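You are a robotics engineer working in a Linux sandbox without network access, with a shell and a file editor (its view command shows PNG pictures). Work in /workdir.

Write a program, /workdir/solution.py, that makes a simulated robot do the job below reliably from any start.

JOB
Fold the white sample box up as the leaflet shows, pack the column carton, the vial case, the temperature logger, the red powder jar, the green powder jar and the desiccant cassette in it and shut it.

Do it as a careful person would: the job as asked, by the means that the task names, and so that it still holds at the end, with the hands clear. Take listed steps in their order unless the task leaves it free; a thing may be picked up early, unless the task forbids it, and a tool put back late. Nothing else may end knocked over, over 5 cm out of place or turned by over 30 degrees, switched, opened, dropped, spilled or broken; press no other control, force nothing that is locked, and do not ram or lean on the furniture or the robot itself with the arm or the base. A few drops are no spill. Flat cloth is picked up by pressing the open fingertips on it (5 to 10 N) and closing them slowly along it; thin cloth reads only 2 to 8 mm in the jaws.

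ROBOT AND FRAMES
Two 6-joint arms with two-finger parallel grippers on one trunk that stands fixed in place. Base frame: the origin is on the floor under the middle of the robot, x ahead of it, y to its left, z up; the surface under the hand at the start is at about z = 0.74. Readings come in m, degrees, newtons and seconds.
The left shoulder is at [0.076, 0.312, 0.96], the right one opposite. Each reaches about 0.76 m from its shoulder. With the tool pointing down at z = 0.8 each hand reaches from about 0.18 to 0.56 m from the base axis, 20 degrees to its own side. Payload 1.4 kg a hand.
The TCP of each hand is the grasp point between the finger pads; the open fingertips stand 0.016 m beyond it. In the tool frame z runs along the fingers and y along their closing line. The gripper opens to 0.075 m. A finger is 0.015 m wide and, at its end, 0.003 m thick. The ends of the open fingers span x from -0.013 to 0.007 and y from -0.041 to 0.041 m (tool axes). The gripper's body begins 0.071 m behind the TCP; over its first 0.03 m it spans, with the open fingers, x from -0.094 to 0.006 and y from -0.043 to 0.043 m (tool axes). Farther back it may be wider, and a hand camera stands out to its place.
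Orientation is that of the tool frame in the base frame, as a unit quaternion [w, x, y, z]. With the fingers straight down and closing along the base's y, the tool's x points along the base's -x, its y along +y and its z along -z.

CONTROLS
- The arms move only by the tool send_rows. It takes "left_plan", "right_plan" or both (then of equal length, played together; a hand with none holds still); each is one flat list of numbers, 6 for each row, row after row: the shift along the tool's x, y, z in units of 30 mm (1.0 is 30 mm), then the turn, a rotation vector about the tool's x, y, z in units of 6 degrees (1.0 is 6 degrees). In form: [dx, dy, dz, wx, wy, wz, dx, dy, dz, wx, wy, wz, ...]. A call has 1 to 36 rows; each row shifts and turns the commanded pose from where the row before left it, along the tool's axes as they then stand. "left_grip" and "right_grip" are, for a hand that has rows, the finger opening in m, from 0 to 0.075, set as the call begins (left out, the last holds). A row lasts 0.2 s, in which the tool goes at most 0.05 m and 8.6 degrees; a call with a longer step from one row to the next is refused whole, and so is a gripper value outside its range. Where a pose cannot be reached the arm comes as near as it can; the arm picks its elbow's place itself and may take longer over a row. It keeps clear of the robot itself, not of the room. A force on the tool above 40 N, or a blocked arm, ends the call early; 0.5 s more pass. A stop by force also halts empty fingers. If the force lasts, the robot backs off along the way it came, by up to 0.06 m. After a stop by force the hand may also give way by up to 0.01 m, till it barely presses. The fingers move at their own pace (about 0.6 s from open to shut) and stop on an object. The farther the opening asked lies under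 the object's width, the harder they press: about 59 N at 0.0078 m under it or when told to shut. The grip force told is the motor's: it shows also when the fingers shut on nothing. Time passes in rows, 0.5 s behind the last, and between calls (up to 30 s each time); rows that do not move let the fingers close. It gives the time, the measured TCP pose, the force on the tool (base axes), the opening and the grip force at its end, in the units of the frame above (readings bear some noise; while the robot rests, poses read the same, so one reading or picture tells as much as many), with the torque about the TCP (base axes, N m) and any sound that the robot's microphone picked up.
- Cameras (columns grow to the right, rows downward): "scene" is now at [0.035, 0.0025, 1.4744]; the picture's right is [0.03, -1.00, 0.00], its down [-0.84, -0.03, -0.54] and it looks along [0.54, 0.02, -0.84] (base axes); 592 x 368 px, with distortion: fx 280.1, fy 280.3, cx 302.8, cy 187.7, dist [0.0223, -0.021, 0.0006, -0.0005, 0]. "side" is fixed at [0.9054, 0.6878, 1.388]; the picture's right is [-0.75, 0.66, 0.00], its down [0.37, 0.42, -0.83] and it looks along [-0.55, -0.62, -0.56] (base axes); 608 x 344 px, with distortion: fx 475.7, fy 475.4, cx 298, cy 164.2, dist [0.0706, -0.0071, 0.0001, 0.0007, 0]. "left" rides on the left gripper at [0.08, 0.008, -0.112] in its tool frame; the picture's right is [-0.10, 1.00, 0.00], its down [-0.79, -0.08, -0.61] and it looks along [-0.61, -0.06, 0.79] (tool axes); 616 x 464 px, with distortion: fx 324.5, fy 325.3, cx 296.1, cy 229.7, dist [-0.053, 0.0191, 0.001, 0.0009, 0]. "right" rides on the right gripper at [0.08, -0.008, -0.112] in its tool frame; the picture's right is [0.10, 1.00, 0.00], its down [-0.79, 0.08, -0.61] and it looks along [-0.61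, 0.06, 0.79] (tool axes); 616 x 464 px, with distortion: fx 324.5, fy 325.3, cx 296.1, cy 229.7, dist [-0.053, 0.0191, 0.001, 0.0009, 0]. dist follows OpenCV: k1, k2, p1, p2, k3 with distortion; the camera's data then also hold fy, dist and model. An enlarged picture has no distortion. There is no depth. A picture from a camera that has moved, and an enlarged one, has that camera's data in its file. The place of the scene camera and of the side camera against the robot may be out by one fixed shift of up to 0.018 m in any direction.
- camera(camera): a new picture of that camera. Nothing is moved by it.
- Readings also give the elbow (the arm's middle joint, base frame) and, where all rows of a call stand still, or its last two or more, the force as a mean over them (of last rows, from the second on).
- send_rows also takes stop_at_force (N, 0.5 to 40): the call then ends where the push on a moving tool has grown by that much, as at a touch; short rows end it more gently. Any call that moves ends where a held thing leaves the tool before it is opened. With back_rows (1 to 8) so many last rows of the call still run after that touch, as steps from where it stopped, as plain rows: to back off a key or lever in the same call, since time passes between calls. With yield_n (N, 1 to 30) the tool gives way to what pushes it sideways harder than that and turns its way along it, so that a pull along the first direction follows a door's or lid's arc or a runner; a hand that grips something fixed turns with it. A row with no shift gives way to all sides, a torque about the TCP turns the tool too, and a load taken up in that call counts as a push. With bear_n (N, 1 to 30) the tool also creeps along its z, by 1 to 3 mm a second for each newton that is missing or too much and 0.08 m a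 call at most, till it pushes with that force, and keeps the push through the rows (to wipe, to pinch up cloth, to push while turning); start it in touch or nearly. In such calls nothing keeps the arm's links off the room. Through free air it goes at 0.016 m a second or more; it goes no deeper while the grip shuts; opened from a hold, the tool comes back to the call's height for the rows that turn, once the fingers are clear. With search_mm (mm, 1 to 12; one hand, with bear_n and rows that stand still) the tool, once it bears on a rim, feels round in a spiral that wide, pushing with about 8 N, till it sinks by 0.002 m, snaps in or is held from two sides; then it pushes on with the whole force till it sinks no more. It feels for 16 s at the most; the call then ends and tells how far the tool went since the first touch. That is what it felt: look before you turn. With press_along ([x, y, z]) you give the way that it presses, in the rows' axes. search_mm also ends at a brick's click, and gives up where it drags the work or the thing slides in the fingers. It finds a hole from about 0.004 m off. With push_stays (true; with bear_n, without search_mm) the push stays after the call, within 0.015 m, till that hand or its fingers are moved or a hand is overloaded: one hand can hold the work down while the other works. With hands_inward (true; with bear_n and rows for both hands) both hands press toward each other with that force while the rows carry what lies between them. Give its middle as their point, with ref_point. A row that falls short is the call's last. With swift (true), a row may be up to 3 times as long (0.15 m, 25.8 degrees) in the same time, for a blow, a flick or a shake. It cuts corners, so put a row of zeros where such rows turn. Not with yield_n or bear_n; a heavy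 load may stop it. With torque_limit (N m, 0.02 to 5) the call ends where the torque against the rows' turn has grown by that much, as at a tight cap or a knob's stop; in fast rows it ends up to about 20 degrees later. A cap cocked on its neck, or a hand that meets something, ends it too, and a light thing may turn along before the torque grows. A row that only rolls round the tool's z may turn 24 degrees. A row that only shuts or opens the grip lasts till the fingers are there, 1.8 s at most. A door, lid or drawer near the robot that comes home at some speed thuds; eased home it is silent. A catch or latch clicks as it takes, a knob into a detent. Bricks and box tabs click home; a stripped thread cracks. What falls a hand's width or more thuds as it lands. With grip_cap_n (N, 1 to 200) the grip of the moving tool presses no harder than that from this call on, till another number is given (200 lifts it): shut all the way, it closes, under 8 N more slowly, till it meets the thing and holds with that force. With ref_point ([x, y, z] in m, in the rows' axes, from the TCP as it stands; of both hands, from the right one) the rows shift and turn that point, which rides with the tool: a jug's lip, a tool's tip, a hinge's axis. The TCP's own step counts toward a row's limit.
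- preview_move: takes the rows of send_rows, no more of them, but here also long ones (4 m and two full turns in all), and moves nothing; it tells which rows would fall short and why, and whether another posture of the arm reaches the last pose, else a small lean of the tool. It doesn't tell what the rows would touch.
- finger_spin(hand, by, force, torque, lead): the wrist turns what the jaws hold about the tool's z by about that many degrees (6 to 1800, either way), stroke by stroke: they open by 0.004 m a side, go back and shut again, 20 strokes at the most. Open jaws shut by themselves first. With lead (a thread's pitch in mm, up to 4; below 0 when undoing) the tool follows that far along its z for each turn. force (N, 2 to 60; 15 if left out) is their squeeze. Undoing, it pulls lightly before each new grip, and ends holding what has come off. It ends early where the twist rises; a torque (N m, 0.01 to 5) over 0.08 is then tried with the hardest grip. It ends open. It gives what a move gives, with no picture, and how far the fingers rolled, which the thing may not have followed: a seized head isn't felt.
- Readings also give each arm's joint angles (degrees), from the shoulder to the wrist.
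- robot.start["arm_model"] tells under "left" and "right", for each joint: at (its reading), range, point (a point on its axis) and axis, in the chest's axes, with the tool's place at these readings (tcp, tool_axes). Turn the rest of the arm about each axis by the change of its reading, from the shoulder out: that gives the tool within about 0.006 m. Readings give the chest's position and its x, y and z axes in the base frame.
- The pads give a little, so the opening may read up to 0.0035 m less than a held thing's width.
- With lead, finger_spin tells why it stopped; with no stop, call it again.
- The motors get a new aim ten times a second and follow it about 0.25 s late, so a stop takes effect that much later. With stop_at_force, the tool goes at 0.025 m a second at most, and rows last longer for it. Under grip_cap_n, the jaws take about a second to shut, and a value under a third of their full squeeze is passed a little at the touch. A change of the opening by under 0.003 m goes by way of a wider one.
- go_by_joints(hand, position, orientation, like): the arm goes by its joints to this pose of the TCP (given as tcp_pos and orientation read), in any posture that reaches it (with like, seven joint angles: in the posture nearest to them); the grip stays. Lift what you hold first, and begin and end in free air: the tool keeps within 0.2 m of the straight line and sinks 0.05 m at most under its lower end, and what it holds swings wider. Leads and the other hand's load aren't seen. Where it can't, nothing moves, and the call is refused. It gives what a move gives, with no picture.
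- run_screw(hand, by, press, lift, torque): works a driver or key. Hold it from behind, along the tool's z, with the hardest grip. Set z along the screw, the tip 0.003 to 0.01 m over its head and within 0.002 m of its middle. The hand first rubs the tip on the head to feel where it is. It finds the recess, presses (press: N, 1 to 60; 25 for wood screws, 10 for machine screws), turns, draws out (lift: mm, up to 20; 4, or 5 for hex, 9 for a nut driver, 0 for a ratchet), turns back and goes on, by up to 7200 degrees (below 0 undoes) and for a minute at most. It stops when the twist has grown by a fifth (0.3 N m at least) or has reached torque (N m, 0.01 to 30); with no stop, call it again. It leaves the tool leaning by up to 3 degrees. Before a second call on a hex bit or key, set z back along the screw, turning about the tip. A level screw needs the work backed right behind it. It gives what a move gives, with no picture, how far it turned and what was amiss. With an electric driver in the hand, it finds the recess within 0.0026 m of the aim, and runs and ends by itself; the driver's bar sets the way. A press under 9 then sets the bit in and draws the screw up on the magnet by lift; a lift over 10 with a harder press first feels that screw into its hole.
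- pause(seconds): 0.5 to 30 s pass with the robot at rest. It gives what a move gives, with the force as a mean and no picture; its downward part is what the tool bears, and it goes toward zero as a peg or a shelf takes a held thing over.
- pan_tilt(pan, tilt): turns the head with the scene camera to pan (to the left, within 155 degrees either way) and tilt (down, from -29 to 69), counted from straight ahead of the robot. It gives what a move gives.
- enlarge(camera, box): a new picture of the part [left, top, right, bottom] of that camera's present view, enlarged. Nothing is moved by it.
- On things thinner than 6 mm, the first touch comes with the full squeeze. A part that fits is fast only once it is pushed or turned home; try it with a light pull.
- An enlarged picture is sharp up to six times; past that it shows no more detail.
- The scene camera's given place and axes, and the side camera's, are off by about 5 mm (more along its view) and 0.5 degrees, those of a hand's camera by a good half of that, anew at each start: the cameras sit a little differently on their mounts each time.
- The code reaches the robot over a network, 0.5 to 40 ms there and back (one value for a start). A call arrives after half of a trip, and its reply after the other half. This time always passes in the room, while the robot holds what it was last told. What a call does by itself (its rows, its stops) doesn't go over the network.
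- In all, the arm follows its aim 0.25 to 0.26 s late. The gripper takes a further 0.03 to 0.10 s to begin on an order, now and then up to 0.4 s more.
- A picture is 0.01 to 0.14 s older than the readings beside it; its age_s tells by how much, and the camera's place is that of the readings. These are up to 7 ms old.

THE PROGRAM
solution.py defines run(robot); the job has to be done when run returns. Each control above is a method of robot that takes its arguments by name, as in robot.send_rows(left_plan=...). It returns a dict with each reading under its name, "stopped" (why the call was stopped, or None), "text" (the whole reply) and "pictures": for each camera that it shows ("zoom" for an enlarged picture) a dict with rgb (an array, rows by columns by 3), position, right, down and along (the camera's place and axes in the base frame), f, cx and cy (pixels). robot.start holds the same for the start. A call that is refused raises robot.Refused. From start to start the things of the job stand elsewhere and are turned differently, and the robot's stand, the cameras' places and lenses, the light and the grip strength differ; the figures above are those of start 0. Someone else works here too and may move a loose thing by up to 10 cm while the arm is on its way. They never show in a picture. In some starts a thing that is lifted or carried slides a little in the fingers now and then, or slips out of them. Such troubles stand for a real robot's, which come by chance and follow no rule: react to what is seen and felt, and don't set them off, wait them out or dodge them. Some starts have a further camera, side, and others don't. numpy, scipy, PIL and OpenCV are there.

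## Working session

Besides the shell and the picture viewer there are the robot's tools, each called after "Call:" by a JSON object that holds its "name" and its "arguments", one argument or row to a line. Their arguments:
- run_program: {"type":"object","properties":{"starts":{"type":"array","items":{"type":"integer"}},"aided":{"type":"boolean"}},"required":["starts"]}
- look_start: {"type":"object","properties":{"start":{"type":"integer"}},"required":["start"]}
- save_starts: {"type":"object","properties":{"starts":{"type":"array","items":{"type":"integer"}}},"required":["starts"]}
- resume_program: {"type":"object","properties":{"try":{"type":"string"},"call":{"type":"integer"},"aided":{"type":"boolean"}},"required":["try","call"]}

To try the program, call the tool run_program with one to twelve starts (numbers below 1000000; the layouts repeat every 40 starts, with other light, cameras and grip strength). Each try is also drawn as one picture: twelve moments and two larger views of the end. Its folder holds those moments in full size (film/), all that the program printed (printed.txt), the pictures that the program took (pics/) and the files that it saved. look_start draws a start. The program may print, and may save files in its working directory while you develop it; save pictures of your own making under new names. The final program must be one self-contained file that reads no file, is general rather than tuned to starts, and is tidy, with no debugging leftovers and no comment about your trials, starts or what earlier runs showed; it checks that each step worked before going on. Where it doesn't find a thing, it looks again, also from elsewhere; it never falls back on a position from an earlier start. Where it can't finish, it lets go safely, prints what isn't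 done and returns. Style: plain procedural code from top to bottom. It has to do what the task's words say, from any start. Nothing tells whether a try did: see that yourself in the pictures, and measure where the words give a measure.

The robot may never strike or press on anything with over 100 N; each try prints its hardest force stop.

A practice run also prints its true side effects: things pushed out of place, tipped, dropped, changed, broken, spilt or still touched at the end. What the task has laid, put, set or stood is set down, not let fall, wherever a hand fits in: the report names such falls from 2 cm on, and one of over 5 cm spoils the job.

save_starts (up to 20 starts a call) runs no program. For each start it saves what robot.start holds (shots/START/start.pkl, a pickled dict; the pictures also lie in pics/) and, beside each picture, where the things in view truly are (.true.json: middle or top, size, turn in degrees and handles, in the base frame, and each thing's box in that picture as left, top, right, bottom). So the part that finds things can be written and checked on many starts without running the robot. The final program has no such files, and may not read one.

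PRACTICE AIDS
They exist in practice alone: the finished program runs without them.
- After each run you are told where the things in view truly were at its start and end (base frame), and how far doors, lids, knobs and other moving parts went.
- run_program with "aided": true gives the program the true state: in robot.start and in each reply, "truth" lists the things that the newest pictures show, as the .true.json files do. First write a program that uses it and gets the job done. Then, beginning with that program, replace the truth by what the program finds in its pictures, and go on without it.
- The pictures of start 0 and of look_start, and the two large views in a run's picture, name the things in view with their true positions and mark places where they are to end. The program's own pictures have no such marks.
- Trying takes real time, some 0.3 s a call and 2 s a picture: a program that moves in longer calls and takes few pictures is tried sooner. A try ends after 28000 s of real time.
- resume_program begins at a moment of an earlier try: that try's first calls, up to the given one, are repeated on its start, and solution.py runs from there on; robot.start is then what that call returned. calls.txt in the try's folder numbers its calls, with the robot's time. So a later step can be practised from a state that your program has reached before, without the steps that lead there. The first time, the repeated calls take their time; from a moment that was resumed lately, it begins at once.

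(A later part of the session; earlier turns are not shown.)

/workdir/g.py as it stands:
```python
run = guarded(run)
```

```bash
cd /workdir && ls && wc -l src/*.py dev.py && cat mk.sh last.sh
```

```text
__pycache__
a10.py
a11.py
a2.py
a3.py
a4.py
a5.py
a6.py
a7.py
a8.py
a9.py
cr.py
dev.py
e1.py
e10.py
e11.py
e12.py
e13.py
e14.py
e15.py
e16.py
e17.py
e18.py
e19.py
e2.py
e20.py
e21.py
e22.py
e23.py
e24.py
e25.py
e26.py
e27.py
e28.py
e29.py
e3.py
e30.py
e31.py
e32.py
e33.py
e34.py
e4.py
e5.py
e6.py
e7.py
e8.py
e9.py
exp_base.py
flatfit.py
g.py
kin.py
last.sh
mk.sh
mont.py
mot.py
off.py
pics
runs
shots
solution.py
src
start0
t.py
t1.py
t2.py
tools.py
v
  112 src/a_core.py
  284 src/b_move.py
   87 src/c_cam.py
  194 src/d_blank.py
   51 src/e_box.py
  212 src/g_crease.py
   63 src/h_ears.py
   52 src/i_front.py
   53 src/j_lid.py
  107 dev.py
 1215 total
#!/bin/bash
cd /workdir; cat src/*.py dev.py "$@" g.py > solution.py; python3 -m py_compile solution.py
#!/bin/bash
d=$(ls -dt /workdir/runs/*/ | head -1); echo $d; cat $d/log.txt | cut -c1-${1:-230}; cat $d/printed.txt | tail -8; ls $d/pics | grep png | tr '\n' ' '
```

```bash
cd /workdir && cat src/a_core.py src/b_move.py
```

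```text
import cv2
import numpy as np
from scipy.ndimage import map_coordinates
from scipy.optimize import least_squares
from scipy.spatial.transform import Rotation

# ---------------------------------------------------------------- geometry
# Lengths are in mm and angles in degrees. A pose is a pair (position, rotation matrix).

X, Y, Z = np.eye(3)
DOWN = np.diag([-1.0, 1.0, -1.0])
TABLE = 740.0


def vec(*values):
    return np.array(values, float)


def norm(v):
    return float(np.linalg.norm(v))


def unit(v):
    return np.asarray(v, float) / np.linalg.norm(v)


def sin(deg):
    return np.sin(np.radians(deg))


def cos(deg):
    return np.cos(np.radians(deg))


def atan2(y, x):
    return np.degrees(np.arctan2(y, x))


def turn(rotvec):
    """Rotation matrix of a rotation vector in degrees."""
    return cv2.Rodrigues(np.radians(np.asarray(rotvec, float)))[0]


def rotvec(R):
    return np.degrees(Rotation.from_matrix(R).as_rotvec())


def blend(a, b, t):
    return a[0] + (b[0] - a[0]) * t, a[1] @ turn(rotvec(a[1].T @ b[1]) * t)


# ---------------------------------------------------------------- arm model

HANDS = ('left', 'right')
MIRROR = {'left': -1, 'right': 1}
ARM_BASE = {'left': vec(60, 300, 960.1), 'right': vec(60, -300, 960.1)}
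UPPER_ARM, FOREARM, FOREARM_BEND, WRIST = 264.0, 252.7, 13.75, 74.0
WRIST_TO_TCP = vec(44.5, 0, 166.4)
JOINT_RANGE = np.array([[-148, 173], [-88, 118], [2, 175], [-88, 88], [2, 178], [-118, 118]], float)
JOINT_GIVE = vec(0, 0.04, -0.04, 0.65, 0.35, 0)       # degrees per N m, not seen by the encoders
JOINT_STIFFNESS = vec(75, 75, 75, 11, 11, 11)          # N m per radian
JOINT_LAG = vec(0.15, 0.6, 0.45, 0.2, 0.35, 0.28)     # degrees that friction keeps a joint short of its aim


def chain(hand, q):
    """The tool's pose, and a point and the axis of each joint."""
    s = MIRROR[hand]
    R1 = turn(Z * s * q[0])
    shoulder = ARM_BASE[hand] + R1 @ X * 20
    elbow = shoulder + R1 @ vec(sin(q[1]), 0, cos(q[1])) * UPPER_ARM
    slope = q[1] + q[2] - FOREARM_BEND
    knuckle = elbow + R1 @ vec(sin(slope), 0, cos(slope)) * FOREARM
    R4 = R1 @ turn(Y * (q[1] + q[2] + q[3]))
    wrist = knuckle + R4 @ Z * WRIST
    R5 = R4 @ turn(X * s * (q[4] - 90))
    R = R5 @ turn(Z * s * q[5])
    points = np.array([ARM_BASE[hand], shoulder, elbow, knuckle, wrist, wrist])
    axes = np.array([s * Z, R1 @ Y, R1 @ Y, R1 @ Y, s * R4 @ X, s * R5 @ Z])
    return (wrist + R @ WRIST_TO_TCP, R), points, axes


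def forward(hand, q):
    return chain(hand, q)[0]


def inverse(hand, pose):
    """Joint angles for a pose, and the margin left to the joints' ends and to the full stretch."""
    p, R = pose
    s = MIRROR[hand]
    w = p - R @ WRIST_TO_TCP - ARM_BASE[hand]
    swing = atan2(w[1], w[0])
    M = turn(-Z * swing) @ R
    pitch = atan2(M[0, 2], M[2, 2]) % 360
    side = -np.degrees(np.arcsin(np.clip(M[1, 2], -1, 1)))
    N = (turn(Y * pitch) @ turn(X * side)).T @ M
    out = np.hypot(w[0], w[1]) - 20 - WRIST * sin(pitch)
    up = w[2] - WRIST * cos(pitch)
    span = np.hypot(out, up)
    bend = np.degrees(np.arccos(np.clip((span ** 2 - UPPER_ARM ** 2 - FOREARM ** 2) / (2 * UPPER_ARM * FOREARM), -1, 1)))
    q2 = atan2(out, up) - atan2(FOREARM * sin(bend), UPPER_ARM + FOREARM * cos(bend))
    q3 = bend + FOREARM_BEND
    q = vec(s * swing, q2, q3, pitch - q2 - q3, 90 + s * side, s * atan2(N[1, 0], N[0, 0]))
    return q, min(np.min(q - JOINT_RANGE[:, 0]), np.min(JOINT_RANGE[:, 1] - q), UPPER_ARM + FOREARM - span)


def sag(hand, q):
    """How far the arm's own weight bends each joint beyond its reading."""
    (p, R), points, axes = chain(hand, q)
    masses = vec(0, 1.25, 0.85, 0.46, 0.35, 0.75)
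    middles = np.vstack([(points[:4] + points[1:5]) / 2, points[4], points[4] + R @ vec(5, 0, 80)])
    torque = [np.cross(masses[j:] @ (middles[j:] - points[j]), -0.00981 * Z) @ axes[j] for j in range(6)]
    return JOINT_GIVE * torque


# ---------------------------------------------------------------- moving

class Trouble(Exception):
    """A step can't be done."""


TIP = vec(0, 0, 16)
PLATE = vec(-200, -450, 835), vec(164, 450, 880)      # the robot's base plate
state = {}      # what the program knows of the robot and of the box


def reading(hand):
    reply = state['reply']
    w, x, y, z = reply[hand + '_orientation']
    return np.array(reply[hand + '_tcp_pos']) * 1000, Rotation.from_quat([x, y, z, w]).as_matrix()


def to_true(hand, pose):
    q = inverse(hand, pose)[0]
    p, R = forward(hand, q + state['offsets'][hand] + sag(hand, q))
    return p + state['base_error'][hand], R


def to_read(hand, pose):
    q = inverse(hand, (pose[0] - state['base_error'][hand], pose[1]))[0] - state['offsets'][hand]
    return forward(hand, q - sag(hand, q))


def effort(hand):
    """The torque that each joint exerts beyond its friction."""
    lag = inverse(hand, state['command'][hand])[0] - inverse(hand, reading(hand))[0]
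    return np.radians(lag - np.clip(lag, -JOINT_LAG, JOINT_LAG)) * JOINT_STIFFNESS


def where(hand):
    """Where the tool truly is."""
    return to_true(hand, forward(hand, inverse(hand, reading(hand))[0] - JOINT_GIVE * effort(hand)))


def aim(hand):
    """Where the tool has been told to be."""
    return to_true(hand, state['command'][hand])


def opening(hand):
    return state['reply'][hand + '_opening'] * 1000


def force(hand):
    return np.array(state['reply'][hand + '_ft_force'])


def reachable(hand, poses, margin=3):
    return all(min(inverse(hand, pose)[1], inverse(hand, to_read(hand, pose))[1]) > margin for pose in poses)


def arm_spheres(hand, pose, width):
    """Spheres (x, y, z, radius) that cover a hand and its arm."""
    (p, R), joints, axes = chain(hand, inverse(hand, pose)[0])
    wide = max(width / 2 + 26, 46) - 25
    own = [(x, s * y, z, r) for s in (-1, 1) for x, y, z, r in ((-3, width / 2 + 2, 6, 12), (-20, width / 2 + 3, -35, 26), (-69, wide, -82, 27), (-18, wide, -82, 27))]
    own = np.array(own + [(-44.5, 0, -130, 45), (78, 0, -115, 24)])
    links = [a + (b - a) * t for a, b, count in zip(joints[1:4], joints[2:5], (5, 6, 2)) for t in np.arange(1, count + 1) / count]
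    links.append(joints[4] - axes[4] * MIRROR[hand] * 55)
    return np.vstack([np.column_stack([p + own[:, :3] @ R.T, own[:, 3]]), np.column_stack([links, np.full(len(links), 42)])])


def clearance(hand, pose, width, other=None):
    """The gap between an arm and the rest of the robot. `other` is the other hand's pose, if it is to be elsewhere."""
    own = arm_spheres(hand, pose, width)
    name = HANDS[1 - HANDS.index(hand)]
    theirs = arm_spheres(name, where(name) if other is None else other, opening(name))
    arms = np.linalg.norm(own[:, None, :3] - theirs[:, :3], axis=2) - own[:, None, 3] - theirs[:, 3]
    plate = np.linalg.norm(own[:, :3] - np.clip(own[:, :3], *PLATE), axis=1) - own[:, 3]
    return min(arms.min(), plate.min())


def room(hand, poses, width=75, other=None):
    """The least margin along some poses: to the joints' ends, to the full stretch and to the robot itself."""
    return min(min(inverse(hand, pose)[1], inverse(hand, to_read(hand, pose))[1], clearance(hand, pose, width, other)) for pose in poses)


def first_fit(options, margin, enough=15):
    """The first option whose margin is enough, or else the one with the most."""
    best = None
    for option in options:
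        value = margin(option)
        if best is None or value > best[0]:
            best = value, option
        if value >= enough:
            break
    return best[1]


def send(plans, grips=None, batch=36, **options):
    """Play lists of poses (as the motors read them), one list for each hand. False if the move was cut short."""
    count = max(len(plan) for plan in plans.values())
    for first in range(0, count, batch):
        args = {hand + '_grip': float(np.clip(width, 0, 75)) / 1000 for hand, width in (grips or {}).items() if width is not None}
        for hand, plan in plans.items():
            rows = []
            for i in range(first, min(first + batch, count)):
                (p0, R0), (p1, R1) = state['command'][hand], plan[min(i, len(plan) - 1)]
                rows += list(R0.T @ (p1 - p0) / 30) + list(rotvec(R0.T @ R1) / 6)
                state['command'][hand] = p1, R1
            args[hand + '_plan'] = [float(value) for value in rows]
        reply = state['reply'] = state['robot'].send_rows(**args, **options)
        if reply['stopped'] or 'out of reach' in reply['text']:
            for hand in plans:
                state['command'][hand] = reading(hand)
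                state['push'][hand] = np.zeros(6)
                state['lost'][hand] = True
            return False
    return True


def plan(hand, poses, step=40, swivel=7.5, start=None):
    """Cut a way through true poses into rows of at most `step` mm and `swivel` degrees."""
    rows, last = [], start or aim(hand)
    for pose in poses:
        count = max(1, int(np.ceil(max(norm(pose[0] - last[0]) / step, norm(rotvec(last[1].T @ pose[1])) / swivel) - 1e-6)))
        rows += [to_read(hand, blend(last, pose, (i + 1) / count)) for i in range(count)]
        last = pose
    return rows


def move(hand, *poses, step=40, swivel=7.5, grip=None, rest=0, **options):
    rows = plan(hand, poses, step, swivel)
    return send({hand: rows + rows[-1:] * rest}, {hand: grip}, **options)


def shift(hand, by, **options):
    p, R = aim(hand)
    return move(hand, (p + by, R), **options)


def set_grip(hand, width, rows=3, **options):
    return send({hand: [state['command'][hand]] * rows}, {hand: width}, **options)


def regain(hand):
    """After a move that was cut short, give the arm an absolute aim again."""
    if state['lost'][hand]:
        reply = state['reply']
        state['command'][hand] = reading(hand)
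        try:
            state['reply'] = state['robot'].go_by_joints(hand=hand, position=reply[hand + '_tcp_pos'],
                                                         orientation=reply[hand + '_orientation'], like=reply[hand + '_joint angles'])
            state['lost'][hand] = False
        except state['robot'].Refused:
            pass


def by_joints(hand, pose, start=None, count=4):
    """Poses on the way to a pose, evenly spaced in the joints."""
    q0, q1 = inverse(hand, start or aim(hand))[0], inverse(hand, pose)[0]
    return [forward(hand, q0 + (q1 - q0) * i / count) for i in range(1, count)] + [pose]


def swing(hand, pose, **options):
    """Go to a pose through free air, with a detour if the straight way comes near the robot itself."""
    regain(hand)
    start = aim(hand)
    middle, R = by_joints(hand, pose, count=2)[0]
    aside = -Y * MIRROR[hand]
    detours = [(middle + way * far, R) for far in (50, 100, 150) for way in (X, aside, unit(X + aside), Z, unit(X + Z))]
    ways = [by_joints(hand, pose, count=8)] + [by_joints(hand, via, count=5) + by_joints(hand, pose, via, 5) for via in detours]
    enough = min(room(hand, [start, pose]), 25) - 2
    way = first_fit(ways, lambda way: room(hand, way), enough)
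    return move(hand, *(way[1::2] if way is ways[0] else way), **options)


def arrive(hand, *poses, step=40, swivel=7.5, grip=None, within=1.2, tries=3):
    """Move through free air and end exactly at the last pose, leading each joint by its friction."""
    rows = plan(hand, poses, step, swivel)
    goal = inverse(hand, rows[-1])[0]
    now = inverse(hand, reading(hand))[0]
    lead = np.zeros(6)
    for row in rows:
        q = inverse(hand, row)[0]
        lead = np.where(np.abs(q - now) > 0.15, np.sign(q - now) * JOINT_LAG, lead)
        now = np.where(np.abs(q - now) > 0.15, q, now)
    if not send({hand: rows + [forward(hand, goal + lead)] * 2}, {hand: grip}):
        return False
    for _ in range(tries):
        p, R = where(hand)
        if norm(p - poses[-1][0]) < within and norm(rotvec(R.T @ poses[-1][1])) < within / 2:
            break
        miss = goal - inverse(hand, reading(hand))[0]
        lead = np.where(np.abs(miss) < 0.1, lead, np.where(miss * lead > 0, lead + miss * 0.8, np.sign(miss) * JOINT_LAG * 0.7))
        if not send({hand: [forward(hand, goal + lead)] * 2}):
            return False
    return True


def wrench(R, push, point=TIP, torque=(0, 0, 0)):
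    """A push (N) at a point of the tool, as a force and a torque (N m) about the TCP."""
    return np.concatenate([push, np.cross(R @ point / 1000, push) + torque])


def loaded(hand, pose, load):
    """The aim that makes the soft arm, held up at this pose, exert a wrench."""
    q = inverse(hand, pose)[0]
    (p, R), points, axes = chain(hand, q)
    torque = np.sum(axes * (np.cross((p - points) / 1000, load[:3]) + load[3:]), 1)
    return forward(hand, q + np.degrees(torque / JOINT_STIFFNESS) + JOINT_GIVE * torque)


def glide_rows(hand, poses, pushes=None, step=4, swivel=4):
    """Rows that follow poses closely and push on the way as given; each joint is led by its friction."""
    pushes = np.atleast_2d(np.zeros(3) if pushes is None else np.asarray(pushes, float))
    pushes = [push if len(push) == 6 else wrench(pose[1], push) for pose, push in zip(poses, np.broadcast_to(pushes, (len(poses), pushes.shape[1])))]
    last, before, rows = where(hand), state['push'][hand], []
    lead = np.clip(inverse(hand, state['command'][hand])[0] - inverse(hand, reading(hand))[0], -JOINT_LAG, JOINT_LAG) * (norm(before) == 0)
    q = inverse(hand, last)[0]
    for pose, push in zip(poses, pushes):
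        need = max(norm(pose[0] - last[0]) / step, norm(rotvec(last[1].T @ pose[1])) / swivel, norm(push - before) / 4)
        count = max(1, int(np.ceil(need - 1e-6)))
        for i in range(1, count + 1):
            here = blend(last, pose, i / count)
            change = inverse(hand, here)[0] - q
            q = q + change
            lead = np.clip(lead + 4 * change, -JOINT_LAG, JOINT_LAG)
            bearing = loaded(hand, here, before + (push - before) * i / count)
            rows.append(forward(hand, inverse(hand, bearing)[0] + lead))
        last, before = pose, push
    state['push'][hand] = np.array(before)
    return plan(hand, rows, step=max(step, 20) + 10)


def glide(hand, poses, pushes=None, step=4, swivel=4, grip=None, rest=1, **options):
    rows = glide_rows(hand, poses, pushes, step, swivel)
    return send({hand: rows + rows[-1:] * rest}, {hand: grip}, **options)


def steer(hand, pose, load, extra, within=5, tries=3, most=70, **options):
    """Go to a pose against a load that is only roughly known. `extra` gathers what the joints' aims must be led by besides."""
    goal = inverse(hand, pose)[0]
    for _ in range(tries):
        rows = plan(hand, [forward(hand, inverse(hand, loaded(hand, pose, load))[0] + extra)], step=8, swivel=3)
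        state['push'][hand] = np.array(load)
        if not send({hand: rows + rows[-1:]}, {hand: options.pop('grip', None)}, **options):
            return False
        now = where(hand)
        extra += 0.6 * (goal - inverse(hand, now)[0])
        extra *= min(1, most / max(norm(forward(hand, goal + extra)[0] - pose[0]), 1))
        if norm(now[0] - pose[0]) < within:
            break
    return True


def park_pose(hand):
    return vec(130, -540 * MIRROR[hand], 1000), turn(-Z * 60 * MIRROR[hand]) @ DOWN


def park(*hands):
    """Swing hands out of the scene camera's view."""
    for hand in hands:
        regain(hand)
    send({hand: plan(hand, by_joints(hand, park_pose(hand))) for hand in hands})


def withdraw(hand, by=35):
    """Turn the whole arm outward about its base."""
    q = inverse(hand, aim(hand))[0]
    return move(hand, *by_joints(hand, forward(hand, q - vec(by, 0, 0, 0, 0, 0))))


def begin(robot):
    start = robot.start
    state.update(robot=robot, reply=start, offsets={}, base_error={}, mount={}, mount_error={}, command={}, push={}, lost={})
    for hand in HANDS:
        state['command'][hand] = p, _ = reading(hand)
        state['lost'][hand] = False
        state['push'][hand] = np.zeros(6)
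        state['offsets'][hand] = np.zeros(6)
        state['base_error'][hand] = np.zeros(3)
        state['mount_error'][hand] = np.zeros(6)
        R = Rotation.from_matrix(np.array(start['arm_model'][hand]['tool_axes']).T).as_matrix()
        at, axes = given_pose(start['pictures'][hand])
        state['mount'][hand] = R.T @ (at - p), R.T @ axes
    state['scene_error'] = np.zeros(6)
```

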